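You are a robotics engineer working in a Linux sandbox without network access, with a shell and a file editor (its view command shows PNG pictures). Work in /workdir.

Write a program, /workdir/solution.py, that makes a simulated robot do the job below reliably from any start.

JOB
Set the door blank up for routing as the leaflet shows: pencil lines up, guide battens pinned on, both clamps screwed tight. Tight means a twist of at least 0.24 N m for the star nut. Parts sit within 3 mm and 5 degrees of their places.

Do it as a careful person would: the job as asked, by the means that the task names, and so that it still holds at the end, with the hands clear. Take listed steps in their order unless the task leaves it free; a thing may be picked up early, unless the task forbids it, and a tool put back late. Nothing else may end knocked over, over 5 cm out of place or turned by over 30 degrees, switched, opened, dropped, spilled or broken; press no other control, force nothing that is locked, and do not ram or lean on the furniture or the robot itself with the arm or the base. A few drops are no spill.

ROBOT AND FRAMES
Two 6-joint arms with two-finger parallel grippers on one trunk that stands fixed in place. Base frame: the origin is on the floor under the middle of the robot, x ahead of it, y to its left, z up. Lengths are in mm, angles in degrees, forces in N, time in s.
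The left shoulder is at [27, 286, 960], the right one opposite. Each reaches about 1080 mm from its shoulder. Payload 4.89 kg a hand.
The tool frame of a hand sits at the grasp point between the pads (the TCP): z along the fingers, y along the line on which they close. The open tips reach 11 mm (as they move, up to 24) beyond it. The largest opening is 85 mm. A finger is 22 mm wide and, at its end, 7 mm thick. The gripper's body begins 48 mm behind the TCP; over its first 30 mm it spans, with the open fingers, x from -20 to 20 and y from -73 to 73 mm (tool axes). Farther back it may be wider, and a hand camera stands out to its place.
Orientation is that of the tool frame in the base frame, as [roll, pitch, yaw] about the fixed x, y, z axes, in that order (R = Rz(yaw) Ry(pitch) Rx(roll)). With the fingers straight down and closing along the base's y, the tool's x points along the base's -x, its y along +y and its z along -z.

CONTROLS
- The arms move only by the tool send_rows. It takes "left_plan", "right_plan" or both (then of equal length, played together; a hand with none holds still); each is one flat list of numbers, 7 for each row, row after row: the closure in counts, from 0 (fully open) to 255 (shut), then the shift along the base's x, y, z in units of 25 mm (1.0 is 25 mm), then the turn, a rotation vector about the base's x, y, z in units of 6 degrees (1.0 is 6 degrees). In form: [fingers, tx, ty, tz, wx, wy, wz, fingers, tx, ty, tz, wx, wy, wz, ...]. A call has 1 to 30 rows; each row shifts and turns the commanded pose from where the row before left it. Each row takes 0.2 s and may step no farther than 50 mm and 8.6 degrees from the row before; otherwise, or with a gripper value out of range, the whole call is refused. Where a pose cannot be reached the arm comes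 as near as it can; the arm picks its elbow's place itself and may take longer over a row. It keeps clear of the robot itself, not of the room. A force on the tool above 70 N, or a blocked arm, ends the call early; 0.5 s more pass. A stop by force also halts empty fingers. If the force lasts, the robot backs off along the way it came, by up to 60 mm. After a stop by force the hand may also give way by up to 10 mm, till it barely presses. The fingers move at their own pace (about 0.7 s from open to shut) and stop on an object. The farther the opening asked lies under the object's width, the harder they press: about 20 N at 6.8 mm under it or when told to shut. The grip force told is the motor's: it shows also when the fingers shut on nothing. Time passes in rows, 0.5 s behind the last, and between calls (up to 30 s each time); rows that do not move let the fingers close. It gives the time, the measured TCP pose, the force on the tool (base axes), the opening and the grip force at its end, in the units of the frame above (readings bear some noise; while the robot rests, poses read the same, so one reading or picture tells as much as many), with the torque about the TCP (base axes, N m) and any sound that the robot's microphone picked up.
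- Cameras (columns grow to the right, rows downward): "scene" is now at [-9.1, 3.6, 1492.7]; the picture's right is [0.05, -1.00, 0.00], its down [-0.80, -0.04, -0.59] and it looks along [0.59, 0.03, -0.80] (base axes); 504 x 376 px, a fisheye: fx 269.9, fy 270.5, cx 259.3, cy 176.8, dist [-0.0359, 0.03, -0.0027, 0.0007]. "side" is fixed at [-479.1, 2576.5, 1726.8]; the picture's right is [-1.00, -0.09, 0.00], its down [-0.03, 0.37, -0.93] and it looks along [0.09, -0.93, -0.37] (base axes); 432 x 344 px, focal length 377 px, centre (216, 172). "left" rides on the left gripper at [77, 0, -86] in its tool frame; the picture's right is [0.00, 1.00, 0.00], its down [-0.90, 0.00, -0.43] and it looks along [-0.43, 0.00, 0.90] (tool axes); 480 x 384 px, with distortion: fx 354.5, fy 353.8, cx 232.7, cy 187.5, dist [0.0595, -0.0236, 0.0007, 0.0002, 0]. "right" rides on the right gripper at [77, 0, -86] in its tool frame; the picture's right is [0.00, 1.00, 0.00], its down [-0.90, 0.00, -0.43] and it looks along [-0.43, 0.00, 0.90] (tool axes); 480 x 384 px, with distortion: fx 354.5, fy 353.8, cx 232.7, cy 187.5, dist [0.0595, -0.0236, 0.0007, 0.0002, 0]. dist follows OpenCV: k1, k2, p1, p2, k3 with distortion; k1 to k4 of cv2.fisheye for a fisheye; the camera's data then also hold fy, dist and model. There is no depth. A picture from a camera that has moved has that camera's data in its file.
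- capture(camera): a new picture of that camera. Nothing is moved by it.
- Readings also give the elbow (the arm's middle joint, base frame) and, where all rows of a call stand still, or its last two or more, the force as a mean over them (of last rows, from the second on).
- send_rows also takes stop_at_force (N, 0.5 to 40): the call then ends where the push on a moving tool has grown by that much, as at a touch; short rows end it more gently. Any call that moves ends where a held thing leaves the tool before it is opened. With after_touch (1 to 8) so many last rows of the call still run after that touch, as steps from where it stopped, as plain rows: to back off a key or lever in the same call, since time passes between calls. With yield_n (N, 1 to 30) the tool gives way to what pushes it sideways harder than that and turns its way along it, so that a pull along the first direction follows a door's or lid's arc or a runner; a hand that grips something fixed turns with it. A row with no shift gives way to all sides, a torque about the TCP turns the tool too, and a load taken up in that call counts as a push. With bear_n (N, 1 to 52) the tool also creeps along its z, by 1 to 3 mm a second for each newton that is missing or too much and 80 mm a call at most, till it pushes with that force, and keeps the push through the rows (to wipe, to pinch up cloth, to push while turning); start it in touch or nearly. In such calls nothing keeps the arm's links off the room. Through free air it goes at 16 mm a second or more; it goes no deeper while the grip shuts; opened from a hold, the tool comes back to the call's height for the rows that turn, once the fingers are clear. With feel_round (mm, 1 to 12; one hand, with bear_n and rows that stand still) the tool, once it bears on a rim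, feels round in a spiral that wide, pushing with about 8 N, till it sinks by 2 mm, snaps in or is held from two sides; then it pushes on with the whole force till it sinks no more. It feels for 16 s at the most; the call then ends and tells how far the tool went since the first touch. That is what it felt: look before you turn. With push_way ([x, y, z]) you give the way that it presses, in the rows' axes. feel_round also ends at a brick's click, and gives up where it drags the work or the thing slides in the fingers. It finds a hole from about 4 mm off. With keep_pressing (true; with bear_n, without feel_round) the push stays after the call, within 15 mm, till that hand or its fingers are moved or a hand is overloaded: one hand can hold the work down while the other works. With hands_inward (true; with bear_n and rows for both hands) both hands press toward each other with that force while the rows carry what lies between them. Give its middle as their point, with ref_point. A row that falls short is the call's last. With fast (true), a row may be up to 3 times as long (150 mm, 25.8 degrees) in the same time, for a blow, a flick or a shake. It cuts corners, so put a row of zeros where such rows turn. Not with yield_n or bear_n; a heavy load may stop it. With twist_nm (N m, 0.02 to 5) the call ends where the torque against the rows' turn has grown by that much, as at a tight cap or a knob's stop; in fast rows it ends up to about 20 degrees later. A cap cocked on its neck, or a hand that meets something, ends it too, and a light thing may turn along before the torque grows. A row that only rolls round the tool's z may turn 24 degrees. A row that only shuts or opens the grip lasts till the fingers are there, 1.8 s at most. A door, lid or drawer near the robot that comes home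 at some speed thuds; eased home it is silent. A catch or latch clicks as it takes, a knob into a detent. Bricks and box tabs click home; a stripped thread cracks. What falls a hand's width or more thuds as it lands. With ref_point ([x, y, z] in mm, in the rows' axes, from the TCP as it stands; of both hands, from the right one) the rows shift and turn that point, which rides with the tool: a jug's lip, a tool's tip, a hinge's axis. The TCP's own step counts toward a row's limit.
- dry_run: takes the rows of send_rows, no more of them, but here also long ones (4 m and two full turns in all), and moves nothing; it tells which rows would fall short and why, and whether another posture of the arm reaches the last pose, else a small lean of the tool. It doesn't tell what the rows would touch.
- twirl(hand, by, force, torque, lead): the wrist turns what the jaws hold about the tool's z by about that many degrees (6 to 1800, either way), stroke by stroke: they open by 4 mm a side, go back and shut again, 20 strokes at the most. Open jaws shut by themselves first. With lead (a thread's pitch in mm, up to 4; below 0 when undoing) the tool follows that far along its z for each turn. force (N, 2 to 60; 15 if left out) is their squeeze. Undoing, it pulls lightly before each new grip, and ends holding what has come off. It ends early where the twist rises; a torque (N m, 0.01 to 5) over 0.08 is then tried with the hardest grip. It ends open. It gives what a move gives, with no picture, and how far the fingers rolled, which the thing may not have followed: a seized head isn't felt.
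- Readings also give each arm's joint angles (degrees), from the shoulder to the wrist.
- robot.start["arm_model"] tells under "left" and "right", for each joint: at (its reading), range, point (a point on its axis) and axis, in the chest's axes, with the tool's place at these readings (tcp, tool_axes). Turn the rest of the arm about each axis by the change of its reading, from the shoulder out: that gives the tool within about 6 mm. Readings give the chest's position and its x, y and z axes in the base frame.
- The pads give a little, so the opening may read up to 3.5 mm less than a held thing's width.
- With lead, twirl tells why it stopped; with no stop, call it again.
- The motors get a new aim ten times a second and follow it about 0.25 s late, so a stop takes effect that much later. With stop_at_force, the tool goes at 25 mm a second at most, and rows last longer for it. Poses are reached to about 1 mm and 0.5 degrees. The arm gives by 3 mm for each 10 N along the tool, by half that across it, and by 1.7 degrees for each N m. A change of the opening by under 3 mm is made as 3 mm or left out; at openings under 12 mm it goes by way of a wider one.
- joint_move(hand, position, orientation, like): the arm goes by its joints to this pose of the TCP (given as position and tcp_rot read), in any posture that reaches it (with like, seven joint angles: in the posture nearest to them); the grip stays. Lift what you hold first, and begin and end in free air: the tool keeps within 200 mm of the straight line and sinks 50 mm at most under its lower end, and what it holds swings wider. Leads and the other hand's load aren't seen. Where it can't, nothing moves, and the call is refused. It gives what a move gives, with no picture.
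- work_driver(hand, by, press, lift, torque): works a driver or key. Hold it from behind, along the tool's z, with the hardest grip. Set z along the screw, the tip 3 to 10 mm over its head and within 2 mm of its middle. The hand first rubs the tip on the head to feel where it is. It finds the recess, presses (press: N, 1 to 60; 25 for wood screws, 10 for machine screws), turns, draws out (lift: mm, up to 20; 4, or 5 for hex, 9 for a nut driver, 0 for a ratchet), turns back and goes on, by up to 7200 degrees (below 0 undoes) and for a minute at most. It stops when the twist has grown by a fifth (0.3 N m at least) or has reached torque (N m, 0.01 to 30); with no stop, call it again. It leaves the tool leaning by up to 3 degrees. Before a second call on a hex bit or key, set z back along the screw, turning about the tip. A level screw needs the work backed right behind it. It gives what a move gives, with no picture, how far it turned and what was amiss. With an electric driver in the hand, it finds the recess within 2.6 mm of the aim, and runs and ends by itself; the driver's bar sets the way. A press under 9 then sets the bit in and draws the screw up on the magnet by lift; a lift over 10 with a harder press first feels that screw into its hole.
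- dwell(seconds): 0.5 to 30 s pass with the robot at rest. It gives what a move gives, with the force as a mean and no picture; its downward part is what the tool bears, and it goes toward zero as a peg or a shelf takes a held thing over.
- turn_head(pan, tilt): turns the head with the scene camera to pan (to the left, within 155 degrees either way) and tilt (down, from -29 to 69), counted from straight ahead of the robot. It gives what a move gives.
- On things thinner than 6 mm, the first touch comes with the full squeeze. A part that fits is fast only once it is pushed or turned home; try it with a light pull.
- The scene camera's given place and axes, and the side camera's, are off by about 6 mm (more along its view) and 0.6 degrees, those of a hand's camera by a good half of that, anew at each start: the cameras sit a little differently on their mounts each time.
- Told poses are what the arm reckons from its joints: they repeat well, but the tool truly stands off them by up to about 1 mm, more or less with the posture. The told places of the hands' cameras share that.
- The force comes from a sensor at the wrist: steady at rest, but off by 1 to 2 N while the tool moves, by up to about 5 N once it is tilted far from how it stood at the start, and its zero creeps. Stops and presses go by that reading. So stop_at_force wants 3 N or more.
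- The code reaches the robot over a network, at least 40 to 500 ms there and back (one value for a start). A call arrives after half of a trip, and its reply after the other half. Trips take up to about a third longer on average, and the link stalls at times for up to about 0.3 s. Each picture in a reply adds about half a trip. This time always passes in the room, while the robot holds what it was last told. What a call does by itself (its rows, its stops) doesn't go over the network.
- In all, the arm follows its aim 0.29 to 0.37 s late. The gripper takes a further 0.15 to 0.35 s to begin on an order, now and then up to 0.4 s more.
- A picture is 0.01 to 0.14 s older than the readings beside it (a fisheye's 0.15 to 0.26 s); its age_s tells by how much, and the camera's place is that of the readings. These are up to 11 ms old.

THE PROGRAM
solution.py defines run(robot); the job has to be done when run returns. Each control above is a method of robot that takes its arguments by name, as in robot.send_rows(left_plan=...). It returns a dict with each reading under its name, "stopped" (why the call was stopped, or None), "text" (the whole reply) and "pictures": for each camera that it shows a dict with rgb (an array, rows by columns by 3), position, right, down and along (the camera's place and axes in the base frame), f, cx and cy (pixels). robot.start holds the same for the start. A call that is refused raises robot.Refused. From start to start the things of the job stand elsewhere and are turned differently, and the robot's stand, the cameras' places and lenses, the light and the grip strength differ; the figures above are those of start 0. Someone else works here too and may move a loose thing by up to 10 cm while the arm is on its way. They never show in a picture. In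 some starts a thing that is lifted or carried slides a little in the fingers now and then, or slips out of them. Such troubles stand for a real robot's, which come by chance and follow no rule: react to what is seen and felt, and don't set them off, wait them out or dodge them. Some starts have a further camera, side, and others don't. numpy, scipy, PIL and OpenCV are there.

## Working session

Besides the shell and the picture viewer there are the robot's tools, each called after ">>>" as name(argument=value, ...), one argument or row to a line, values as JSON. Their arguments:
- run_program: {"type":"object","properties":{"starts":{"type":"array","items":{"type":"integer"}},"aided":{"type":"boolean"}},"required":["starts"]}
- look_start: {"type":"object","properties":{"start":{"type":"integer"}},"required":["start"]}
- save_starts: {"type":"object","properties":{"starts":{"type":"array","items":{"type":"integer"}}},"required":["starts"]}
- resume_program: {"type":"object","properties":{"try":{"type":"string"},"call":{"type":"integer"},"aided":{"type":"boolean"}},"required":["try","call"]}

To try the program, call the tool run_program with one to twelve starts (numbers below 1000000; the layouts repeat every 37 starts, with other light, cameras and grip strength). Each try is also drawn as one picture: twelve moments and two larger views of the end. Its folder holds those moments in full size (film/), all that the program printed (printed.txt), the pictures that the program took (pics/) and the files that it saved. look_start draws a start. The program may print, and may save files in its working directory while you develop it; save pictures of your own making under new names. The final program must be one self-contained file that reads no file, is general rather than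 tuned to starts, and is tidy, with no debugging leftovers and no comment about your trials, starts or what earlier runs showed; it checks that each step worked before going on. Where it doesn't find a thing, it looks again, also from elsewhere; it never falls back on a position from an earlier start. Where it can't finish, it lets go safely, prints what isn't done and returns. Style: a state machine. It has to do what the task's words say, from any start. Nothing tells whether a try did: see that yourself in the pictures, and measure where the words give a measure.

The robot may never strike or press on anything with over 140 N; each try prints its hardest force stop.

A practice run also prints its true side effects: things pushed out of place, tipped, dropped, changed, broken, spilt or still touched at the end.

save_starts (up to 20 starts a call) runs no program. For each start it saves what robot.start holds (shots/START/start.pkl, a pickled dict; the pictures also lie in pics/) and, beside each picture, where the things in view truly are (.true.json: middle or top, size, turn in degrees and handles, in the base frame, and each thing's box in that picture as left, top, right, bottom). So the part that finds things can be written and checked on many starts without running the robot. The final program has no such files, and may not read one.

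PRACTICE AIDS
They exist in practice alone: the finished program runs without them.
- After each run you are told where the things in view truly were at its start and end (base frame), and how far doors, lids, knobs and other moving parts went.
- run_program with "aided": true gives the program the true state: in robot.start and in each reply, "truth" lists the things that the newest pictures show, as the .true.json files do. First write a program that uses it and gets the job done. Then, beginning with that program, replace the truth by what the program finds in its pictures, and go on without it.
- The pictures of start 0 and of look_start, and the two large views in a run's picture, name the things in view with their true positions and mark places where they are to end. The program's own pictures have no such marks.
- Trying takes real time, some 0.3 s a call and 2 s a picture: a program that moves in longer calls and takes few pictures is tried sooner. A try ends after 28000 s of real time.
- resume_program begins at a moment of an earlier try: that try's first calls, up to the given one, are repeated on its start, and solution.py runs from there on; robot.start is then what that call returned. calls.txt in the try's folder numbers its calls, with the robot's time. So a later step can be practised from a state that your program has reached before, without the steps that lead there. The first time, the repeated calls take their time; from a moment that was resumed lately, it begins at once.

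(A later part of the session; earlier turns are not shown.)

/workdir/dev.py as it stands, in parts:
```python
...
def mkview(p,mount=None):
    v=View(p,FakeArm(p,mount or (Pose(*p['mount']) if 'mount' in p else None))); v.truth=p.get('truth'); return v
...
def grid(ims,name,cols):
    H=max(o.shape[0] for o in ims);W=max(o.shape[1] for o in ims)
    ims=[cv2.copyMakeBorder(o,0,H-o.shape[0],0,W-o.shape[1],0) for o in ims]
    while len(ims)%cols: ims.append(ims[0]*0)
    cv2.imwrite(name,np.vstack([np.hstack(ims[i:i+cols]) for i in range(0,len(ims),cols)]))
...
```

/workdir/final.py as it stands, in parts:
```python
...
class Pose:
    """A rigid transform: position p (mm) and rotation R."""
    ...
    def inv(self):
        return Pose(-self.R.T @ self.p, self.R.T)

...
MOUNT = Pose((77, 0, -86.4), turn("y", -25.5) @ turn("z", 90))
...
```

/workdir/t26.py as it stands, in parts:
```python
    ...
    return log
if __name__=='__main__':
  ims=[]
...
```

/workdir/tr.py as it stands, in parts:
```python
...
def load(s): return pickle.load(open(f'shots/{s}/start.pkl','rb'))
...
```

```bash
cd /workdir && cat t69.py; echo ------; cat dev.py | head -120; ls runs/038_start230 runs/038_start230/film
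```

```text
exec(open('dev.py').read())
import re
ims=[]
for R in ('runs/027_start30','runs/029_start115','runs/035_start222'):
    S=shots(R)
    for l in open(R+'/log.txt').read().split('\n'):
        if re.match(r'\[choose@\d+\] \w+ star nut',l) and 'CAUGHT' in l:
            for i,a in re.findall(r'#(\d+); in hand \[([^\]]*)\]',l):
                i=int(i)
                if np.abs([float(x) for x in a.split()]).max()<1.3: continue
                v=mkview(S[i]); b=load_bench(R,d=S[i]['job']); known=v.tool*Pose(*S[i]['job']['held'])
                t=min(b.loose(NUT),key=lambda t:norm(t.pose.p-known.p)); others=b.without(t).models()
                y, z = v.tool.R[:, 1], known.R[:, 2]; x = unit(cross(y, z)); pivot = Pose(v.tool((0, 0, 16)), np.c_[x, cross(z, x), z])
                p0,s0=fit_pose(NUT.shape, known, [v], (2.0, 0.4, 1.0, 0.6, 1.0, 0.7), others, 5.0, pivot)
                p1,s1=fit_in_hand(NUT,v,known,others)
                print(R,i,'stay %.2f'%s0,v.tool.R.T@(p0.p-known.p),'slid %.2f'%s1,v.tool.R.T@(p1.p-known.p),to_rotvec(v.tool.R.T@p1.R@known.R.T@v.tool.R))
                c=v.project(known((0,0,15))); 
                for p in (p0,p1):
                    im=overlay(v,[(NUT.shape,p)],3)[::-1,::-1]; X,Y=(c*3).astype(int); ims.append(im[max(0,Y-170):Y+170,X-190:X+190][::-1,::-1].copy())
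grid(ims,'v/a.png',4)
------
import pickle,glob
for _f in sorted(glob.glob('src/[a-g]_*.py')): exec(compile(open(_f).read(),_f,'exec'))
np.set_printoptions(precision=2,suppress=True,linewidth=170)
class FakeArm:
    def __init__(s,p,mount=None): s.pose=Pose(*p['tcp']); s.opening=p.get('opening',85.2); s.mount=mount or MOUNT; s.hand=p['cam']
def mkview(p,mount=None):
    v=View(p,FakeArm(p,mount or (Pose(*p['mount']) if 'mount' in p else None))); v.truth=p.get('truth'); return v
def overlay(v,items,f=3,others=(),mask=False):
    im=cv2.resize(v.rgb.astype(np.uint8)[:,:,::-1],None,fx=f,fy=f,interpolation=cv2.INTER_CUBIC)
    if mask:
        cs,_=cv2.findContours(cv2.resize(v.hidden.astype(np.uint8),None,fx=f,fy=f,interpolation=0),0,2); cv2.drawContours(im,cs,-1,(255,0,255),1)
    for sh,pose in items:
        t=Trace(v,sh,pose,others)
        for u in t.pixels: cv2.circle(im,tuple(((u+.5)*f-.5).round().astype(int)),1,(0,255,0),-1)
    return im[::-1,::-1].copy()
def grid(ims,name,cols):
    H=max(o.shape[0] for o in ims);W=max(o.shape[1] for o in ims)
    ims=[cv2.copyMakeBorder(o,0,H-o.shape[0],0,W-o.shape[1],0) for o in ims]
    while len(ims)%cols: ims.append(ims[0]*0)
    cv2.imwrite(name,np.vstack([np.hstack(ims[i:i+cols]) for i in range(0,len(ims),cols)]))
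def shots(run):
    import os
    S=pickle.load(open(run+'/shots.pkl','rb'))
    if 'rgb' in S[0]: return S
    F=[f for f in sorted(glob.glob(run+'/pics/*.png'),key=lambda f:int(os.path.basename(f).split('_')[0])) if int(os.path.basename(f).split('_')[0])>0 and ('left' in f or 'right' in f)]
    for s,f in zip(S,F[len(F)-len(S):]): s['rgb']=cv2.imread(f)[:,:,::-1].copy()
    return S
NAMES={'door blank':DOOR,'backing strip':STRIP,'long guide batten':LONG,'short guide batten':SHORT,'guide pin':PIN,'clamp bar':BAR,'star nut':NUT,'guide pin block':BLOCK}
def centre(t): return t.pose((0,0,-6)) if t.kind is PIN else t.pose((0,0,t.kind.size[2]/2))
def alltruth(V):
    T=[]
    for v in V:
        for t in (v.truth or []):
            if t['name'] in NAMES and not any(u['name']==t['name'] and norm(np.array(u['centre'])-t['centre'])<4 for u in T): T.append(t)
    return T
def compare(things,T):
    out=[];used=set()
    for t in T:
        c=[(norm(centre(u)-t['centre']),i) for i,u in enumerate(things) if u.kind is NAMES[t['name']]]
        d,i=min(c,default=(99,-1))
        if d>8: out.append('MISS %s %s'%(t['name'],t['centre']))
        else:
            used.add(i)
            if d>1.6: out.append('off %s %s'%(t['name'],(centre(things[i])-t['centre']).round(1)))
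    return out+['EXTRA %s'%u for i,u in enumerate(things) if i not in used]
def mapimg(b):
    h=Relief(b).layers[1]; im=cv2.applyColorMap(np.clip(np.sqrt(h)*15,0,255).astype(np.uint8),cv2.COLORMAP_TURBO); im[:,int(b.wall-MAP_CORNER[1])]=255; im[int(b.front-MAP_CORNER[0])]=255
    return cv2.resize(im[200:950,100:1650][::-1,::-1],None,fx=.5,fy=.5,interpolation=cv2.INTER_AREA)
import zlib
KINDS={k.name+'*'*i:p for k in ORDER+(BLOCK,REST) for i,p in enumerate(k.postures)}
def load_bench(run,d=None,call=None):
    SN,maps=pickle.loads(zlib.decompress(open(run+'/snaps.pkl','rb').read()))
    d=d or SN[call]
    b=Bench(d['table'],d['wall']); b.front=d['front']; b.jig=Pose(*d['jig'])
    for n,p,s in d['things']:
        t=Thing(KINDS[n],Pose(*p)); t.seat=None if s is None else t.kind.seats[s]; b.things.append(t)
    b.clutter,b.backdrop=maps[0].astype(np.float32),maps[1]
    return b
Pose.__repr__=lambda self:"(%.1f, %.1f, %.1f; yaw %.2f, lean %.2f)" % (*self.p, self.yaw, self.lean)
Thing.__repr__=lambda self:"%s at %s" % (self.kind.name, self.pose)
runs/038_start230:
calls.txt
film
film.png
pics
printed.txt
solution.py

runs/038_start230/film:
00_0s.png
01_23s.png
02_104s.png
03_137s.png
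04_176s.png
05_255s.png
06_322s.png
07_460s.png
08_568s.png
09_711s.png
10_1120s.png
11_1230s.png
```

```bash
cd /workdir && cat src/g_plan.py; cat src/x_exp.py src/z_drop.py
```

```text
# ---------------------------------------------------------------- choosing grips

HOVER = 42.0
ROOM_COST = {8: 0.0, 4: 0.3, 2: 1.5, 1: 4.0, 0: np.inf}

# The way into a seat, as (shift toward the jig's middle, height) of the part; the last is where it is let go.
WAYS_IN = {STRIP: ((2.5, 48), (2.5, 14), (0, 14), (0, 0)),
           DOOR: ((0, 29), (0, 0)),
           LONG: ((2.5, 17), (2.5, 0.5), (-1.4, 0.5)),
           SHORT: ((-2.0, 14), (-2.0, 6), (0.5, 6), (0.5, 0)),
           PIN: ((0, 31), (0, 11)),
           BAR: ((0, 34), (0, 0)),
           NUT: ((0, 22), (0, 10))}


class Grip:
    """A way to hold a thing, given by the point between the fingertips as the thing lies.

    A direct grip serves to seat the part or, where it has fallen over, to right it."""

    def __init__(self, kind, x, y, low, angles, width, cost, direct, slack=((18, 0), (11, 0.3), (6, 1.5)), roll=0):
        yaw, tilt, skew = angles
        self.slack = ((8, 0.3),) if skew else slack
        rise = 11 * abs(np.sin(np.radians(tilt))) + (width / 2 + 11.5) * abs(np.sin(np.radians(skew)))
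        tool = hand_pose((x, y, low + rise), yaw, tilt, skew)
        self.pose = flat(0, 0, 0, roll) * kind.lying.inv() * tool.moved(-tip_reach(width) * tool.R[:, 2])
        self.width, self.direct = width, direct
        self.cost, self.family = cost + abs(skew) * 0.4, self


class Shove:
    """A way to push a lying thing along with the shut fingertips, from behind a point of one of its faces.

    Its cover tells how far the fingertips reach past that point on the poorer side."""

    GAP = 4.5
    width, slack = 0, ((0, 0),)

    def __init__(self, kind, point, inward, steer, aside, yaw, tilt, skew):
        way, across, _ = turn("z", inward + steer).T
        tool = hand_pose(aside * across, inward + steer + yaw, tilt, skew) * Pose((0, 0, -tip_reach(0)))
        skin = tool(hand_skin(0)[0])
        lift = max(point[2] - skin[np.abs(skin @ across) < 3.6, 2].min(initial=99), 0.8 - skin[:, 2].min())
        depth = kind.size[2] - lift - skin[:, 2]
        self.cover = min((skin[depth > 2.2] @ across * side).max(initial=-99) for side in SIGNS)
        lead = (skin[depth > 0] @ way).max(initial=-99) + self.GAP + abs(steer) / 10
        self.pose = kind.lying.inv() * tool.moved((*point[:2], lift) - lead * way)
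        self.way, self.steer = kind.lying.R.T @ way, steer
        self.swing = kind.lying.inv() * flat(*point, steer) * flat(*point).inv() * kind.lying
        self.cost = (tilt / 35) ** 2 + abs(skew) / 12 + abs(aside) / 3 + (steer / 12) ** 2 + 2 * max(0.0, 2 - self.cover)
        self.family = (kind, inward, self.cover > 2)


TILTS = [(tilt, (tilt / 18) ** 2) for tilt in (0, 8, 15, 22, 30, 38, 45, -8, -15, -22, -30, -40)]


def pin_grips():
    """By the head from behind, which seats it; else across, end to end, by the head's two faces, or standing."""
    found = [Grip(PIN, 7 - 11 * np.cos(np.radians(tilt)), 0, 0.3, (0, tilt, 0), 14, abs(tilt + 45) / 10, True)
             for tilt in (-45, -38, -52)]
    found += [Grip(PIN, x, 0, 1.5, (yaw, tilt, 0), 14 if x > -10 else 6, cost + extra, False)
              for x, extra in ((7, 0), (12, 1), (2, 1), (16, 1.8), (-2, 1.8), (-14, 2), (-20, 2.5), (-26, 3.5))
              for yaw in (0, 180) for tilt, cost in TILTS if abs(tilt) < 25]
    endwise = [(-6, y, 1.8, 0, 40, 3 + y / 4) for y in (0, 4, 6.5, 8.5)] + [(7, 14.6, 1.8, 0, 14, 6)]
    endwise += [(7, y, 9.7 - 0.44 * skew, skew, 14, cost + y / 4) for y in (0, 4, 7, 9)
                for skew, cost in ((0, 5), (6, 1), (12, -1))]
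    found += [Grip(PIN, x, side * y, low, (way * 90, 0, way * skew), width, cost + extra, False, roll=roll)
              for x, y, low, skew, width, extra in endwise for side in SIGNS for way in SIGNS
              for roll, cost in TILTS if abs(roll) < 35]
    return found + [Grip(PIN, x, 0, low, (yaw, tilt * np.cos(np.radians(yaw)), 0), 14, 2 + x / 5, False)
                    for x, low in ((3, -4), (6, -4), (3, 0), (6, 0)) for yaw in (0, 180) for tilt in (-65, -85)]


def slat_grips(kind):
    """Across a strip, batten or bar, anywhere along it."""
    length, width, height = kind.size
    least, most = {LONG: 38, SHORT: 5}.get(kind, 0), length / 2 + (3 if kind.period == 180 else -30)
    offsets = [offset for offset in least + 12 * np.arange(-15, 15) if abs(offset) < most]
    return [Grip(kind, -offset, 0, max(1.8, height - 23), (yaw, tilt, skew), width, cost + (offset / (length / 4)) ** 2,
                 kind in ORDER and skew == 0 and -25 < tilt < 35 and least <= offset < min(least + 38, length / 2 - 12))
            for offset in offsets for yaw in range(0, kind.period, 180) for tilt, cost in TILTS for skew in (0, 7, -7, 13, -13)]


def righting_grips(kind):
    """Grips that leave the wrist enough swing to turn a fallen part back."""
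    length, width, height = kind.size
    if kind.proper is NUT:
        return [Grip(kind, -8, 0, 1.0, (0, -62, 0), 34.8, 0, True)]
    if height > width:
        return [Grip(kind, x * length, 0, height - 11, (yaw, tilt, 0), width, cost + 4 * abs(x), True)
                for x in (0, 0.15, -0.15) for yaw in (0, 180) for tilt, cost in TILTS if abs(tilt) < 20]
    return [Grip(kind, length / 2 - 38, 0, 1.8, (0, -50, 0), width, 0, True)]


@lru_cache(maxsize=None)
def grips(kind):
    """All grips for a kind, the best first."""
    if kind is DOOR:
        found = [Grip(kind, 0, 0, 2.0, (90, tilt, 0), 28, cost, True, ((14.5, 0),)) for tilt, cost in TILTS if abs(tilt) < 25]
    elif kind.proper is NUT:
        found = [Grip(kind, 0, 0, max(2.0, 7 - abs(tilt) / 5) if kind is NUT else 1.5, (0, tilt, 0), 34.8, cost,
                      kind is NUT and tilt == 0) for tilt, cost in TILTS]
    else:
        found = pin_grips() if kind is PIN else slat_grips(kind)
    return sorted(found + ([] if kind in ORDER else righting_grips(kind)), key=lambda grip: grip.cost)


@lru_cache(maxsize=None)
def shoves(kind):
    """All shoves for a kind, the best first. A pin rolls sideways, so it is pushed on its head's top or hooked under it."""
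    length, width, _ = kind.size
    if kind is PIN:
        faces = [((14, 0, z), 180, steer) for z in (1.5, 6) for steer in (0, 12, -12)]
        faces += [((0, 0, 9.7), 0, steer) for steer in (0, 12, -12)]
    else:
        faces = [((-length / 2, 0, 1.4), 0, 0), ((0, -width / 2, 1.4), 90, 0)]
    stances = [(yaw, sign * tilt, 0) for yaw, sign in ((0, 1), (180, -1)) for tilt in (0, -15, -30, -45)]
    stances += [(sign * 90, tilt, sign * skew) for sign in SIGNS for tilt in (0, 4, -4, 8, -8, 15, -15, 30, -30, 45, -45)
                for skew in (0, 14, -20, 22, 30, -32, 38, -38)]
    found = [Shove(kind, np.array(point), inward, steer, aside, *angles) for point, inward, steer in faces
             for aside in (0, 3, -3, 6, -6, 8, -8, 9.5, -9.5, 11, -11, 13, -13) for angles in stances]
    return sorted((shove for shove in found if shove.cover > (-2.5 if kind is PIN else 1)), key=lambda shove: shove.cost)


def variants(kind, pose):
    """The poses that look the same."""
    round_thing = kind is PIN and pose.lean < 50 or kind is NUT and pose.lean > 20
    return [pose * flat(0, 0, 0, yaw) for yaw in range(0, 360, 20 if round_thing else kind.period)]


def hold_cost(relief, hand, tool, grip, hover=HOVER):
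    """How tight the tool pose is for the open hand (infinite if it won't do), and the best opening for it."""
    if not (relief.reaches(hand, tool) and relief.reaches(hand, tool.raised(hover))):
        return np.inf, None
    reach, roll, _ = posture(hand, tool)
    strain = max(0.0, 12 - reach) / 12 + (roll / 200) ** 2 + max(0.0, 130 - tool.lean) / 5
    return min((strain + cost + ROOM_COST[relief.room(tool, grip.width + slack)], grip.width + slack)
               for slack, cost in grip.slack)


class Move:
    """One thing taken by one hand to its seat or, with no seat, carried or pushed to a free place on the table."""

    def __init__(self, cost, hand, thing, source, grip, opening):
        self.cost, self.hand, self.thing, self.grip = cost, hand, thing, grip
        self.opening = self.release = opening
        self.twist = thing.pose.inv() * source
        self.target = self.seat = self.distance = self.way = None
        self.placed = False

    @property
    def source(self):
        return self.thing.pose * self.twist

    @property
    def tool(self):
        return self.source * self.grip.pose

    def shoved(self, distance):
        """The shift of a shove that goes so far, and the thing's pose after it."""
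        shift = distance * unit(self.source.R @ self.grip.way * [1, 1, 0])
        return shift, (self.source * self.grip.swing).moved(shift)


def picks(relief, thing, options, leeway=1.0):
    """Ways to get at the thing with these grips, from the best to those that cost so much more."""
    found, bound = [], np.inf
    for grip in options:
        if grip.cost > bound:
            break
        for hand, source in itertools.product(HANDS, variants(thing.kind, thing.pose)):
            cost, opening = hold_cost(relief, hand, source * grip.pose, grip)
            cost += grip.cost + 1.5 * relief.bench.failed_grips[grip.family]
            if np.isfinite(cost):
                found.append(Move(cost, hand, thing, source, grip, opening))
                bound = min(bound, cost + leeway)
    return sorted((move for move in found if move.cost <= bound), key=lambda move: move.cost)


def seating_move(relief, thing, seat):
    """The best way to take the thing straight to its seat; the target is given in the jig's frame."""
    kind, jig, targets, moves = thing.kind, relief.bench.jig, variants(thing.kind, seat), []
    top, low = WAYS_IN[kind][0][1], WAYS_IN[kind][-1][1]
    for move in picks(relief, thing, [grip for grip in grips(kind) if grip.direct], np.inf):
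        if moves and move.cost > min(other.cost for other in moves):
            break
        tools = [(jig * target).raised(low) * move.grip.pose for target in targets]
        ends = [(*hold_cost(relief, move.hand, tool, move.grip, top - low + 10), target)
                for tool, target in zip(tools, targets)]
        cost, move.release, move.target = min(ends, key=lambda end: end[0])
        move.cost, move.seat = move.cost + cost, seat
        moves += [move] * bool(np.isfinite(cost))
    return min(moves, key=lambda move: move.cost, default=None)


def free_places(relief, kind, near):
    """Poses on the open table with room round the thing, those along its front and near a pose first."""
    bench = relief.bench
    skin = box_skin(*zip(kind.skin.min(0) - 12, kind.skin.max(0) + 12), 12.0)
    middle = (bench.front + bench.jig.p[0] - JIG.size[0] / 2) / 2
    spots = itertools.product((0, 20, -20, 90, 160, 230), bench.jig.p[1] + np.arange(-400, 401, 40),
                              range(0, max(kind.period, 180), 45))
    for dx, y, yaw in sorted(spots, key=lambda s: abs(s[0] - 5) * 3 + abs(s[1] - near.p[1]) + 30 * (s[2] % 90 > 0)):
        pose = flat(middle + dx, y, bench.table, yaw) * kind.lying
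        footprint = pose(skin) * [1, 1, 0] + UP * (bench.table + 1)
        if footprint[:, 0].min() > bench.front + 10 and relief.gap(footprint, 8) > 0:
            yield pose


def righting_way(bench, kind, place, grip):
    """Tool poses that set a fallen part down on a place, turned far enough to come to lie better.

    An upturned batten goes end over end: its far end trails on the table while it swings between the pads."""
    length, width, height = kind.size
    if kind.proper is NUT or height > width:
        goal = resting(bench, place * kind.righted * grip.pose, grip)
        return [goal.raised(20), goal]
    way = []
    for angle in range(20, 91, 10):
        sin, cos = np.sin(np.radians(angle)), np.cos(np.radians(angle))
        pivot = (length / 2 + (90 - angle) / 4 - (length - 30) * sin, 0, (length - 30) * cos + 14 * sin)
        way.append(place * hand_pose(pivot, 0, np.interp(angle, (45, 90), (60, 25))) * Pose((0, 0, 9 - tip_reach(width))))
    return [way[0].raised(15)] + way[1:]


def righting_move(relief, thing):
    """A way to turn a part that has fallen over and to lay it on a free place."""
    kind, plans = thing.kind, []
    starts = picks(relief, thing, [grip for grip in grips(kind) if grip.direct and thing.pose.lean < 8], 2.0)[:6]
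    for rank, place in enumerate(itertools.islice(free_places(relief, kind.proper, thing.pose), 24 if starts else 0)):
        for move, target in itertools.product(starts, variants(kind.proper, place)):
            way = righting_way(relief.bench, kind, target, move.grip)
            cost, release = hold_cost(relief, move.hand, way[-1], move.grip)
            if all(relief.reaches(move.hand, tool, 8.0) and relief.room(tool, move.grip.width) > 2 for tool in way):
                plans.append((move.cost + cost + 0.05 * rank, move, target, way, release))
    cost, move, *plan = min(plans, key=lambda plan: plan[0], default=(np.inf, None))
    if not np.isfinite(cost):
        return None
    move.cost, (move.target, move.way, move.release) = cost, plan
    return move


def direct_move(relief, thing, seat):
    return seating_move(relief, thing, seat) if thing.kind in ORDER else righting_move(relief, thing)


def staging_move(relief, thing, seat):
    """A way to lay the thing down where a direct grip can be had."""
    kind, bench, plans = thing.kind, relief.bench, []
    starts = picks(relief, thing, grips(kind))[:4]
    for place in itertools.islice(free_places(relief, kind, thing.pose), 150 if starts else 0):
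        options = [(move.cost + hold_cost(relief, move.hand, resting(bench, target * move.grip.pose, move.grip), move.grip)[0],
                    move, target)
                   for move in starts for target in variants(kind, place)]
        cost, move, target = min(options, key=lambda option: option[0])
        onward = np.isfinite(cost) and direct_move(relief, Thing(kind, place), seat)
        if onward:
            plans.append((cost + onward.cost + 0.05 * len(plans), move, target))
        if len(plans) == 8:
            break
    if not plans:
        return None
    cost, move, move.target = min(plans, key=lambda plan: plan[0])
    move.cost = cost + 2
    return move


def resting(bench, tool, grip):
    """The tool's pose, raised if the fingers would stand in the table."""
    return tool.raised(max(0.0, bench.table + 0.6 - tool(hand_skin(round(grip.width))[0])[:, 2].min()))


def shoving_move(relief, thing):
    """A way to push the thing to where the fingers get round it, else a good way from where it lies."""
    kind, groups, plans = thing.kind, defaultdict(list), []
    if kind is PIN:
        core = np.vstack([SHANK[5:], box_skin((-4, 4), (-4, 4), (1, 13), 4.0)])
    else:
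        core = box_skin(*np.outer(kind.size[:2] / 2 - (3, 9), SIGNS), (2, 2), 6.0)
    for move in picks(relief, thing, shoves(kind), np.inf):
        groups[tuple(move.shoved(100)[0].round())].append(move)
    for able in groups.values():
        for distance in range(10, 181, 10):
            shift, pose = able[0].shoved(distance)
            able = [m for m in able[:30] if np.isfinite(hold_cost(relief, m.hand, m.tool.moved(shift), m.grip)[0])]
            if not able or relief.gap(pose(core), 1) < 0 or pose(core)[:, 0].min() < relief.bench.front + 20:
                break
            onward = distance % 20 == 0 and picks(relief, Thing(kind, pose), grips(kind), 0.0)
            outlook = onward[0].cost if onward else 30 - min(distance, 60) / 6
            plans.append((able[0].cost + outlook + distance / 80, able[0], distance))
            if onward and onward[0].cost < 0.7:
                break
    if not plans:
        return None
    cost, move, move.distance = min(plans, key=lambda plan: plan[0])
    move.cost = cost + 5
    return move


def best_move(bench, things, seat, aside=False):
    """The best move toward filling the seat with one of these things, or toward setting one aside."""
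    reliefs = [(Relief(bench.without(thing)), thing) for thing in things]
    moves = [] if aside else [direct_move(*pair, seat) for pair in reliefs]
    if all(move is None or move.cost > 6 for move in moves):
        moves += [staging_move(*pair, seat) for pair in reliefs]
    if all(move is None or move.cost > 7 for move in moves):
        moves += [shoving_move(*pair) for pair in reliefs]
    return min(filter(None, moves), key=lambda move: move.cost, default=None)


import pickle,time,traceback
Pose.__repr__=lambda self:"(%.1f, %.1f, %.1f; yaw %.2f, lean %.2f)" % (*self.p, self.yaw, self.lean)
Thing.__repr__=lambda self:"%s at %s" % (self.kind.name, self.pose)
Arm.force=property(lambda self:np.array(self.reply[self.hand + "_contact_force"], float))
SHOTS=[]; CALLS=[0]; LOG=[]
np.set_printoptions(precision=2,suppress=True,linewidth=170)
def _dev_look(self,tag=''):
    r=self.robot.capture(camera=self.hand); p=dict(r['pictures'][self.hand]); v=View(p,self)
    p.update(tag=tag or STATE[0],cam=self.hand,tcp=(self.pose.p,self.pose.R),opening=self.opening,truth=r.get('truth'),mount=(self.mount.p,self.mount.R),job=snapshot(JOB[0])); del p['rgb']
    SHOTS.append(p); v.index=len(SHOTS)-1; v.truth=r.get('truth'); note('#%d'%v.index)
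    return v
Arm.look=_dev_look
STATE=['']; JOB=[None]; SNAPS={}
KINDS={k.name+'*'*i:p for k in ORDER+(BLOCK,REST) for i,p in enumerate(k.postures)}; KNAME={p:n for n,p in KINDS.items()}
pk=lambda p: None if p is None else (p.p,p.R)
def snapshot(j):
    b=j.bench
    return dict(table=b.table,wall=b.wall,front=b.front,jig=pk(b.jig),jigs={h:pk(p) for h,p in j.jigs.items()},mounts={h:pk(a.mount) for h,a in j.arms.items()},held=pk(j.held),
      things=[(KNAME[t.kind],pk(t.pose),None if t.seat is None else t.kind.seats.index(t.seat)) for t in b.things],kind=j.move and KNAME[j.move.thing.kind])
def restore(j,d,maps):
    b=j.bench; b.table,b.wall,b.front,b.jig=d['table'],d['wall'],d['front'],Pose(*d['jig']); j.jigs={h:Pose(*p) for h,p in d['jigs'].items()}
    for h,a in j.arms.items(): a.mount=Pose(*d['mounts'][h])
    b.things=[]
    for n,p,s in d['things']:
        t=Thing(KINDS[n],Pose(*p)); t.seat=None if s is None else t.kind.seats[s]; b.things.append(t)
    b.clutter,b.backdrop=maps[0].astype(np.float32),maps[1]
def note(*a):
    if len(a)==1 and hasattr(Job,str(a[0])):
        STATE[0]=a[0]
        if a[0]=='choose': SNAPS[CALLS[0]]=snapshot(JOB[0])
        LOG.append('\n[%s@%d]'%(a[0],CALLS[0]) if a[0]=='choose' else '[%s]'%a[0]); return
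    LOG.append(' '.join('%.2f'%x if isinstance(x,float) else str(x) for x in a)+';')
def off(a,b): return '%s%s'%((a.p-b.p).round(1),to_rotvec(a.R@b.R.T).round(2))
class Counted:
    def __init__(s,r): s._r=r
    def __getattr__(s,n):
        f=getattr(s._r,n)
        if n in('start','Refused'): return f
        def g(**k):
            CALLS[0]+=1; r=f(**k); st=r.get('stopped') or ''
            if st and 'stop_at_force' not in k and n!='twirl' or '70' in st: note('STOPPED@%d'%CALLS[0],st[:130])
            return r
        return g
_init=Job.__init__
def _dev_init(self,robot): _init(self,robot); JOB[0]=self
Job.__init__=_dev_init
RESUME=[None]; SEATED=[None]; MORE=[1]
_choose=Job.choose
def choose(self):
    if SEATED[0] is not None and sum(t.seat is not None for t in self.bench.things)>=SEATED[0]+MORE[0]: return self.park
    return _choose(self)
Job.choose=choose
_jrun=Job.run
def _dev_run(self,state):
    if RESUME[0] is None: return _jrun(self,state)
    import zlib,base64
    call,d,maps=pickle.loads(zlib.decompress(base64.b85decode(RESUME[0][min(RESUME[0],key=lambda t:abs(t-self.robot.start['clock']))]))); restore(self,d,maps); CALLS[0]=call
    r=self.robot.dwell(seconds=0.5)
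    for a in self.arms.values(): a.reply=r; a.asked=a.opening
    self.arm=max(self.arms.values(),key=lambda a:norm(a.pose.p-PARKED[a.hand].p))
    SEATED[0]=sum(t.seat is not None for t in self.bench.things)
    _jrun(self,self.choose)
Job.run=_dev_run
_run=run
def run(robot):
    t0=time.time()
    try: _run(Counted(robot))
    except Exception: print(traceback.format_exc()[-900:])
    finally:
        b=JOB[0].bench; import zlib
        pickle.dump(SHOTS,open('shots.pkl','wb')); open('snaps.pkl','wb').write(zlib.compress(pickle.dumps((SNAPS,(b.clutter.astype(np.int16),b.backdrop)))))
        import re
        text=re.sub(r'\[ +','[',re.sub(r' +',' ',' '.join(LOG))); open('log.txt','w').write(text)
        print('seated',sum(t.seat is not None for t in b.things),'calls',CALLS[0],'real %.0f'%(time.time()-t0),[l[8:60] for l in LOG if l.startswith('SETBACK')][:8],'caught',sum(l.startswith('CAUGHT') for l in LOG))

# dev: lets go of parts on the way, to practise finding and taking them again
TRIES_PER_PART=16
_send=Arm.send; _rng=np.random.default_rng(); _dropped=Counter()
DROP_KINDS={STRIP:0.4,DOOR:0.5,LONG:0.6,SHORT:0.6,PIN:0.5,BAR:0.7,NUT:0.8}
def _drop_send(self,poses,**options):
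    j=JOB[0]
    if j.held is not None and STATE[0] in('carry','lay_down') and not options and len(poses)>6:
        key=(j.move.thing.kind,sum(t.seat is not None for t in j.bench.things))
        _dropped[key]+=1
        if _dropped[key]==1 and _rng.random()<DROP_KINDS.get(key[0],0):
            k=int(_rng.integers(1,len(poses)-3)); asked=self.asked; note('INDUCED',k,len(poses))
            rows=[]; last=self.pose
            for i,pose in enumerate(poses[:min(k+4,30)]):
                w=asked if i<min(k,26) else j.move.grip.width+7
                rows+=[float(np.clip((85-w)*3,0,255)),*(pose.p-last.p)/25,*to_rotvec(pose.R@last.R.T)/6]; last=pose
            self.reply=self.robot.send_rows(**{self.hand+'_plan':[float(v) for v in rows]})
            _send(self,[self.pose]*2)
            return False
    return _send(self,poses,**options)
Arm.send=_drop_send
```

```bash
cd /workdir && cat runs/038_start225/pics/471_left.json; ls runs/038_start225/pics | awk -F_ '$1>=440 && $1<=530' | tr '\n' ' '; echo; sed -n '455,530p' runs/038_start225/calls.txt | cut -c1-170; python3 - <<'E'
import cv2,numpy as np
a=cv2.imread('runs/038_start230/film/00_0s.png');b=cv2.imread('runs/038_start230/film/11_1230s.png')
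print(a.shape)
cv2.imwrite('v/a.png',np.hstack([a,b]))
E
```

```text
{"position": [604.8, -173.5, 850.5], "right": [0.0809, 0.9964, 0.0228], "down": [0.5983, -0.0668, 0.7985], "along": [0.7972, -0.0509, -0.6016], "f": 354.5, "cx": 232.7, "cy": 187.5, "fy": 353.8, "dist": [0.0595, -0.0236, 0.0007, 0.0002, 0], "model": "radial", "age_s": 0.026}447_left.json 447_left.png 450_left.json 450_left.png 455_left.json 455_left.png 459_left.json 459_left.png 461_left.json 461_left.png 463_left.json 463_left.png 465_left.json 465_left.png 468_left.json 468_left.png 471_left.json 471_left.png 476_left.json 476_left.png 478_left.json 478_left.png 481_left.json 481_left.png 507_left.json 507_left.png 509_left.json 509_left.png 
455 1343.6 s capture
456 1350.1 s send_rows
457 1354.7 s send_rows
458 1355.7 s send_rows
459 1358.0 s send_rows
460 1421.5 s twirl
461 1427.0 s send_rows
462 1490.8 s twirl
463 1496.3 s send_rows
464 1559.6 s twirl
465 1565.0 s send_rows
466 1630.4 s twirl
467 1635.9 s send_rows
468 1699.7 s twirl
469 1705.2 s send_rows
470 1768.4 s twirl
471 1769.9 s send_rows
472 1771.4 s send_rows
473 1775.4 s send_rows
474 1775.5 s capture
475 1777.5 s send_rows
476 1777.5 s capture
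477 1779.5 s send_rows
478 1784.1 s send_rows
479 1785.1 s send_rows
480 1787.2 s send_rows
481 1851.8 s twirl
482 1857.2 s send_rows
483 1922.3 s twirl
484 1927.8 s send_rows
485 1991.3 s twirl
486 1996.8 s send_rows
487 2060.4 s twirl
488 2065.8 s send_rows
489 2129.1 s twirl
490 2134.6 s send_rows
491 2199.0 s twirl
492 2200.5 s send_rows
493 2202.0 s send_rows
494 2206.0 s send_rows
495 2206.1 s capture
496 2208.1 s send_rows
497 2208.2 s capture
498 2210.1 s send_rows
499 2214.6 s send_rows
500 2215.7 s send_rows
501 2217.8 s send_rows
502 2282.0 s twirl
503 2287.5 s send_rows
504 2350.8 s twirl
505 2356.2 s send_rows
506 2419.3 s twirl
507 2424.8 s send_rows
508 2488.0 s twirl
509 2493.5 s send_rows
510 2556.7 s twirl
511 2562.2 s send_rows
512 2625.8 s twirl
513 2627.5 s send_rows
514 2629.1 s send_rows
515 2633.0 s send_rows
516 2633.1 s capture
517 2635.1 s send_rows
518 2635.2 s capture
519 2643.1 s send_rows
520 2647.6 s send_rows
521 2648.7 s send_rows
522 2650.7 s send_rows
523 2714.3 s twirl
524 2719.8 s send_rows
525 2783.6 s twirl
526 2789.1 s send_rows
527 2852.3 s twirl
528 2857.8 s send_rows
529 2921.0 s twirl
530 2926.5 s send_rows
(400, 640, 3)
```

View /workdir/v/a.png

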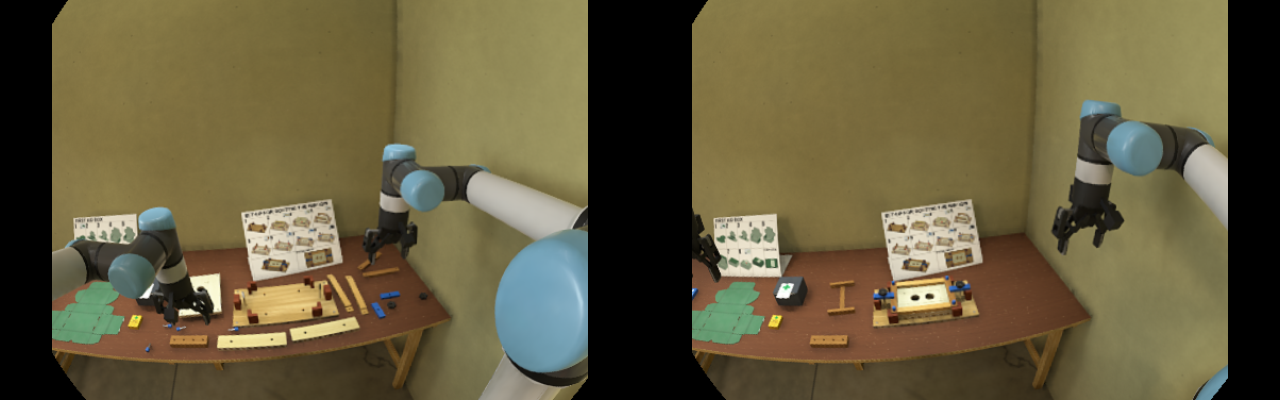

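```bash
cd /workdir && cat > t70.py <<'E'
exec(open('dev.py').read())
import json
R='runs/038_start225'
def pv(n,hand='left',opening=85.2,mount=None):
    j=json.load(open('%s/pics/%03d_%s.json'%(R,n,hand))); j['rgb']=cv2.imread('%s/pics/%03d_%s.png'%(R,n,hand))[:,:,::-1].copy()
    u,_,vt=np.linalg.svd(np.array([j['right'],j['down'],j['along']],float).T)
    tool=Pose(j['position'],u@vt)*MOUNT.inv()
    j.update(cam=hand,tcp=(tool.p,tool.R),opening=opening)
    return mkview(j,mount)
if __name__=='__main__':
    ims=[]
    for n in (459,461,463,465,468,471,476,478,481,507,509,450):
        v=pv(n); print(n,v.tool)
        im=v.rgb.astype(np.uint8)[::-1,::-1,::-1].copy(); cv2.putText(im,str(n),(5,20),0,0.7,(0,0,255),2); ims.append(im)
    grid(ims,'v/a.png',4)
E
python3 t70.py; ls runs/038_start225/pics | head -70 | grep png | tr '\n' ' '
```

```text
459 (721.0, -74.7, 916.7; yaw 161.88, lean 169.88)
461 (793.1, -44.2, 910.2; yaw -108.15, lean 160.17)
463 (712.5, -29.6, 1025.6; yaw -143.97, lean 159.86)
465 (803.3, -44.5, 1026.1; yaw -94.31, lean 160.22)
468 (749.5, -157.2, 828.0; yaw -133.74, lean 170.24)
471 (712.7, -181.3, 809.4; yaw 174.68, lean 152.47)
476 (713.9, -180.5, 796.5; yaw 174.29, lean 152.12)
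478 (841.2, 154.3, 868.7; yaw 179.83, lean 179.53)
481 (840.9, 154.5, 853.3; yaw -179.67, lean 179.62)
507 (824.5, 71.9, 922.8; yaw 99.72, lean 159.57)
509 (852.9, 143.7, 922.2; yaw 75.48, lean 159.92)
450 (668.8, -231.7, 812.8; yaw 120.42, lean 179.67)
000_left.png 000_right.png 000_scene.png 000_side.png 004_right.png 006_right.png 009_right.png 011_right.png 013_right.png 017_left.png 019_left.png 022_left.png 024_left.png 027_left.png 029_left.png 032_left.png 036_right.png 038_right.png 041_right.png 045_left.png 049_left.png 055_left.png 058_left.png 067_left.png 072_left.png 074_left.png 078_right.png 082_right.png 087_right.png 090_right.png 096_right.png 100_right.png 103_right.png 106_left.png 110_left.png 
```

View /workdir/v/a.png

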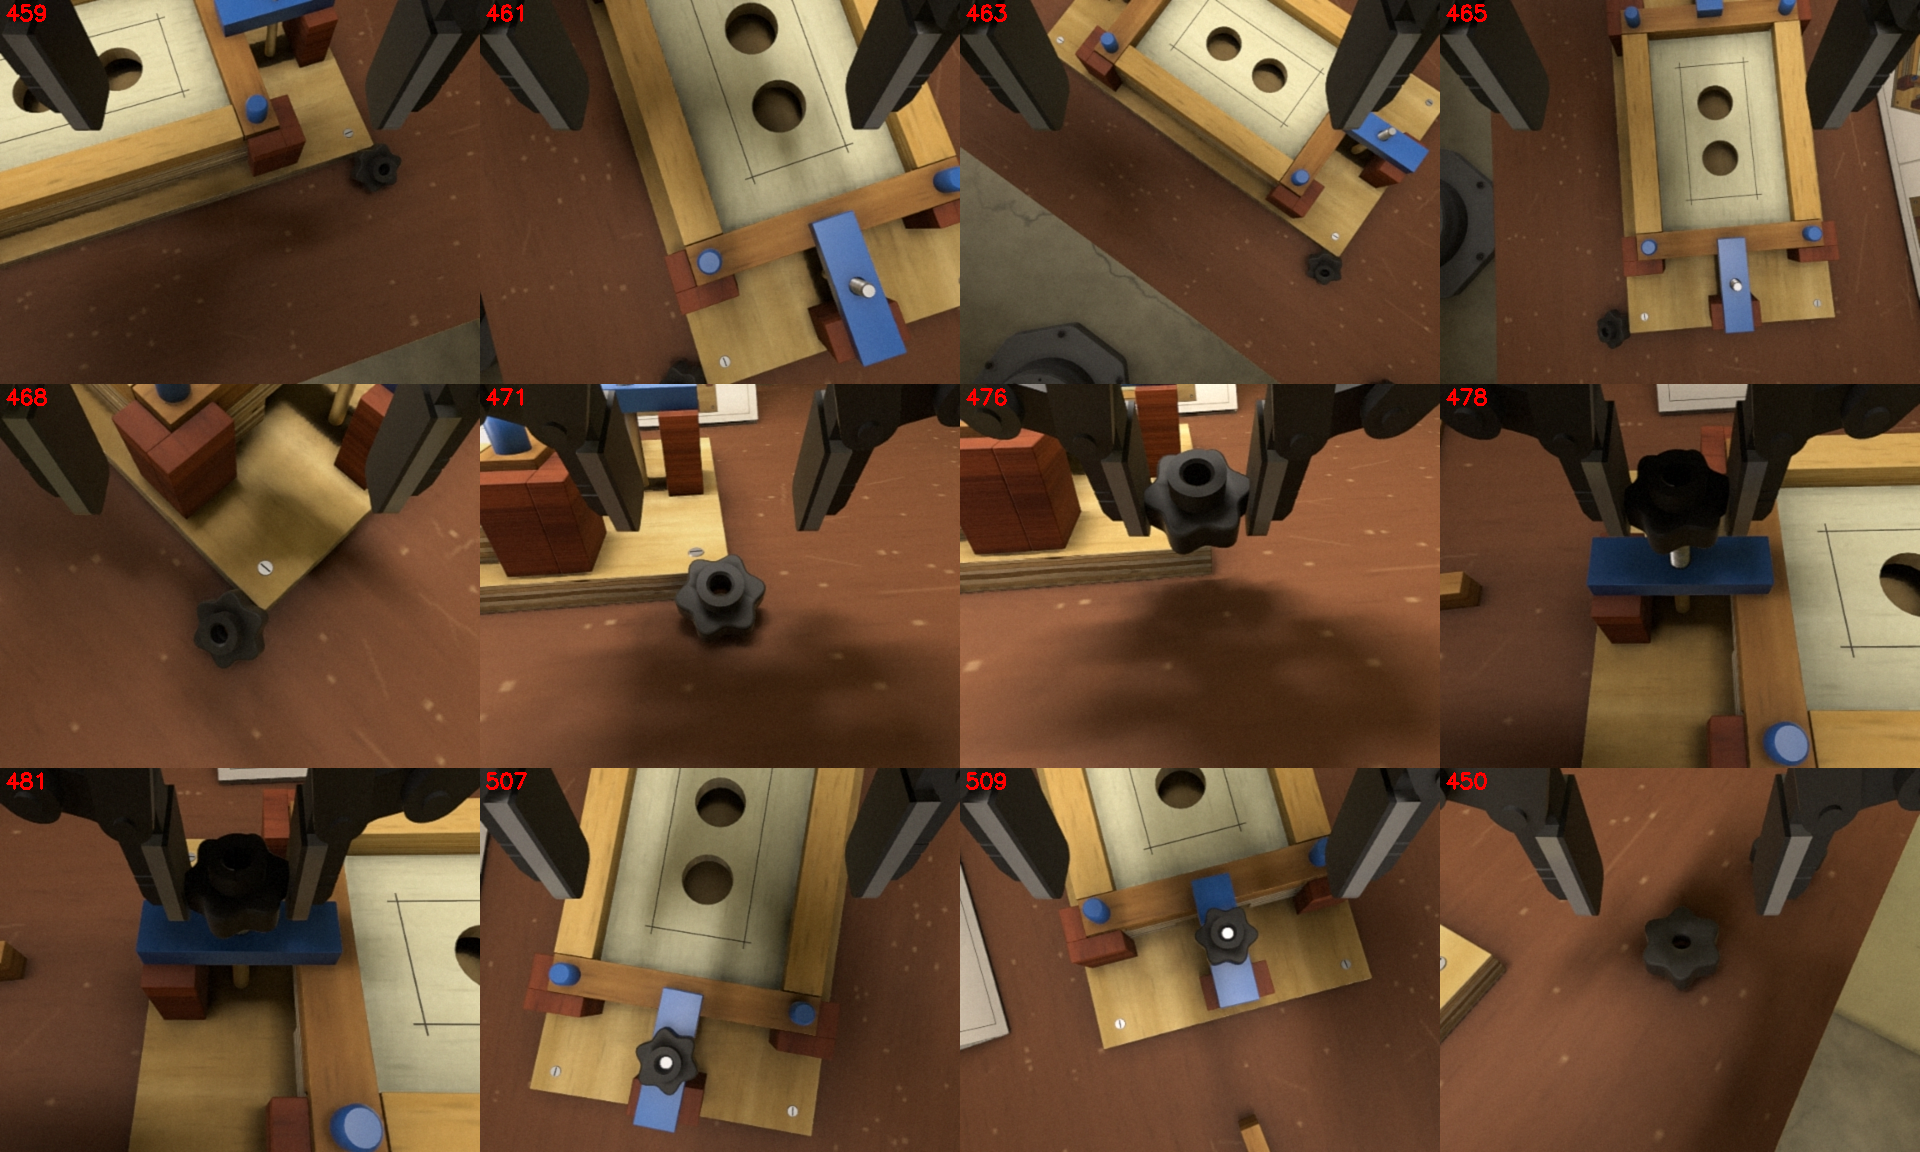

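```bash
cd /workdir && cat mkresume.py; cat src/z_try.py; cat src/b_arm.py; grep -n "capture" runs/038_start225/calls.txt | sed -n '1,14p' | tr '\n' ';'; echo; sed -n '405,460p' runs/038_start225/calls.txt | tr '\n' ';'; cat src/e_bench.py | sed -n 1,75p
```

```text
# usage: mkresume.py run:call[:dropkind] ...   (keyed by the robot's clock)
import sys,pickle,zlib,base64
plain=lambda x: x.tolist() if hasattr(x,'tolist') else {k:plain(v) for k,v in x.items()} if isinstance(x,dict) else type(x)(plain(v) for v in x) if isinstance(x,(list,tuple)) else x
out={}
for a in sys.argv[1:]:
    run,c,*drop=a.split(':'); run='runs/'+run; c=int(c)
    SN,maps=pickle.loads(zlib.decompress(open(run+'/snaps.pkl','rb').read()))
    d=plain(SN[c]); d['things']=[t for t in d['things'] if not (t[2] is None and t[0].split()[0] in drop or t[2]==1 and t[0].split()[0]+'!' in drop)]
    t=[float(l.split()[1]) for l in open(run+'/calls.txt') if l.split()[0]==str(c)][0]
    out[t]=base64.b85encode(zlib.compress(pickle.dumps((c,d,maps)),9)); print(run,c,t)
open('src/y_resume.py','w').write('RESUME[0]=%r\n'%out)
def _exp_carry(self):
    arm=self.arm; move=self.move
    for under in (3,6,10,16,22,24):
        arm.grip(24-under); arm.send([arm.pose]*3); print(under,arm.opening,arm.reply[arm.hand+'_grasp_force'])
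    for under in (10,23):
      arm.grip(24-under)
      self.feel_load(arm.look()); base=move.tool
      arm.go(base.raised(3),step=6.0)
      for d in (1,-1,-2,-3,-4,-6,-8):
        arm.send([base.raised(d)]*4); print(d,off(arm.pose,base),arm.force,arm.reply[arm.hand+'_torque'],arm.opening)
        if arm.pose.p[2]<base.p[2]-1.4: break
      arm.go(base.raised(30)); self.feel_load(arm.look())
    print(arm.reply['text'])
    return None
Job.carry=_exp_carry; _exp_carry.__name__='carry'


def rows_along(hand, way, step):
    return [tool for start, goal in zip(way, way[1:]) for tool in sweep(hand, start, goal, step)]


def without_repeats(way):
    return way[:1] + [b for a, b in zip(way, way[1:]) if norm(b.p - a.p) > 0.01 or np.abs(b.R - a.R).max() > 1e-4]


class Arm:
    """One arm with its latest readings; turns waypoints into rows."""

    def __init__(self, robot, hand):
        self.robot, self.hand = robot, hand
        self.reply = robot.start
        self.asked = self.opening
        self.mount = MOUNT

    @property
    def pose(self):
        angles = self.reply[self.hand + "_tcp_rot"]
        return Pose(self.reply[self.hand + "_position"], Rotation.from_euler("xyz", angles, degrees=True).as_matrix())

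    @property
    def opening(self):
        return self.reply[self.hand + "_gripper_width"]

    def send(self, poses, **options):
        """Plays one row for each pose; tells whether all of them ran and took the arm there."""
        counts = float(np.clip((85.0 - self.asked) * 3.0, 0, 255))
        last = self.pose
        for first in range(0, len(poses), 30):
            plan = []
            for pose in poses[first:first + 30]:
                plan += [counts, *(pose.p - last.p) / 25.0, *to_rotvec(pose.R @ last.R.T) / 6.0]
                last = pose
            self.reply = self.robot.send_rows(**{self.hand + "_plan": [float(v) for v in plan]}, **options)
            if self.reply["stopped"] or norm(self.pose.p - last.p) > 6 or norm(to_rotvec(self.pose.R @ last.R.T)) > 4:
                return False
        return True

    def go(self, *waypoints, step=40.0, **options):
        return self.send(rows_along(self.hand, (self.pose,) + waypoints, step) + [waypoints[-1]], **options)

    def grip(self, opening):
        self.asked = opening
        self.send([self.pose] * 2)

    def look(self):
        return View(self.robot.capture(camera=self.hand)["pictures"][self.hand], self)
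3:3 5.6 s capture;5:5 7.7 s capture;7:7 11.1 s capture;9:9 13.4 s capture;11:11 15.7 s capture;14:14 21.6 s capture;16:16 23.4 s capture;18:18 25.8 s capture;20:20 28.1 s capture;22:22 41.9 s capture;24:24 45.8 s capture;26:26 50.4 s capture;29:29 59.0 s capture;31:31 62.9 s capture;
405 852.6 s send_rows;406 854.2 s send_rows;407 856.1 s send_rows;408 856.1 s capture;409 858.9 s send_rows;410 860.4 s send_rows;411 862.4 s send_rows;412 862.5 s capture;413 866.5 s send_rows;414 866.6 s capture;415 877.1 s send_rows;416 877.2 s capture;417 879.8 s send_rows;418 879.9 s capture;419 893.6 s send_rows;420 893.7 s capture;421 895.6 s send_rows;422 899.4 s send_rows;423 899.4 s capture;424 900.6 s send_rows;425 902.6 s send_rows;426 904.0 s send_rows;427 905.7 s send_rows;428 905.8 s capture;429 911.1 s send_rows;430 911.2 s capture;431 914.0 s send_rows;432 916.3 s send_rows;433 916.4 s capture;434 919.5 s send_rows;435 921.0 s send_rows;436 922.2 s send_rows;437 923.2 s send_rows;438 925.3 s send_rows;439 988.6 s twirl;440 994.0 s send_rows;441 1058.6 s twirl;442 1064.1 s send_rows;443 1127.4 s twirl;444 1132.9 s send_rows;445 1196.4 s twirl;446 1201.9 s send_rows;447 1265.2 s twirl;448 1270.7 s send_rows;449 1334.5 s twirl;450 1336.0 s send_rows;451 1337.5 s send_rows;452 1341.5 s send_rows;453 1341.5 s capture;454 1343.6 s send_rows;455 1343.6 s capture;456 1350.1 s send_rows;457 1354.7 s send_rows;458 1355.7 s send_rows;459 1358.0 s send_rows;460 1421.5 s twirl;

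# ---------------------------------------------------------------- what is known of the bench

MAP_CORNER, MAP_SIZE = np.array([350.0, -850.0]), (1000, 1700)
MARGINS = (8, 4, 2, 1)
LEAFLET_BERTH = 20


class Bench:
    """The table, the jig and the things on them, as far as they have been seen."""

    def __init__(self, table, wall):
        self.table, self.wall, self.front = table, wall, None
        self.jig = None
        self.things = []
        self.failed_grips = Counter()
        self.clutter = np.zeros(MAP_SIZE, np.float32)
        self.backdrop = np.zeros(MAP_SIZE, bool)

    def loose(self, kind=None):
        return [t for t in self.things if t.seat is None and kind in (None, t.kind.proper)]

    def missing(self, kind):
        return kind.count - sum(t.kind.proper is kind for t in self.things)

    def without(self, thing):
        rest = copy.copy(self)
        rest.things = [t for t in self.things if t is not thing]
        return rest

    def models(self):
        return [(JIG.shape, self.jig)] + [t.model for t in self.things]

    def on_table(self, points, inset=-15):
        """Which points lie over the table, and not behind the foot of the leaflet."""
        cells = map_cells(points)
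        behind = self.backdrop[cells[..., 0], cells[..., 1]]
        return (points[..., 0] > self.front + inset) & (points[..., 1] > self.wall) & ~behind

    def fills(self, points):
        """Which of the points lie in the table or in something known."""
        inside = points[..., 2] < self.table
        for shape, pose in self.models():
            local = pose.local(points)
            for low, high in shape.boxes:
                inside |= ((low < local) & (local < high)).all(-1)
        return inside

    def screens(self, thing, tool):
        """Whether other things hide most of this one from the camera of a hand."""
        points, eye = thing.pose(thing.kind.patch), tool(MOUNT.p)
        return np.any([shape.hides(pose, points, eye) for shape, pose in self.without(thing).models()], 0).mean() > 0.6

    def over(self, kind, seat):
        """The parts in or over a seat, besides those that are seated below it, the highest first."""
        place, later = self.jig * seat, ORDER[ORDER.index(kind) + 1:]
        parts = [t for t in self.things if t.kind.proper in (later if t.seat else ORDER)
                 and (np.abs(place.local(t.pose(t.kind.skin))[:, :2]) < np.abs(kind.skin[:, :2]).max(0) + 2).all(1).any()]
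        return sorted(parts, key=lambda t: -t.pose(t.kind.skin)[:, 2].mean() - ORDER.index(t.kind.proper))


def map_cells(points):
    return np.clip((points[..., :2] - MAP_CORNER).round().astype(int), 0, np.array(MAP_SIZE) - 1)


class Relief:
    """The bench as a map of heights in 1 mm cells, widened by each of the margins; tells what a hand would meet.

    The widest margin is the one for travelling; it is wider still round the leaflet, which topples easily."""

    def __init__(self, bench):
        self.bench = bench
        heights = bench.clutter.copy()
        hulls = [pose(hull) for shape, pose in bench.models() for hull in shape.hulls()] if bench.jig else []
```

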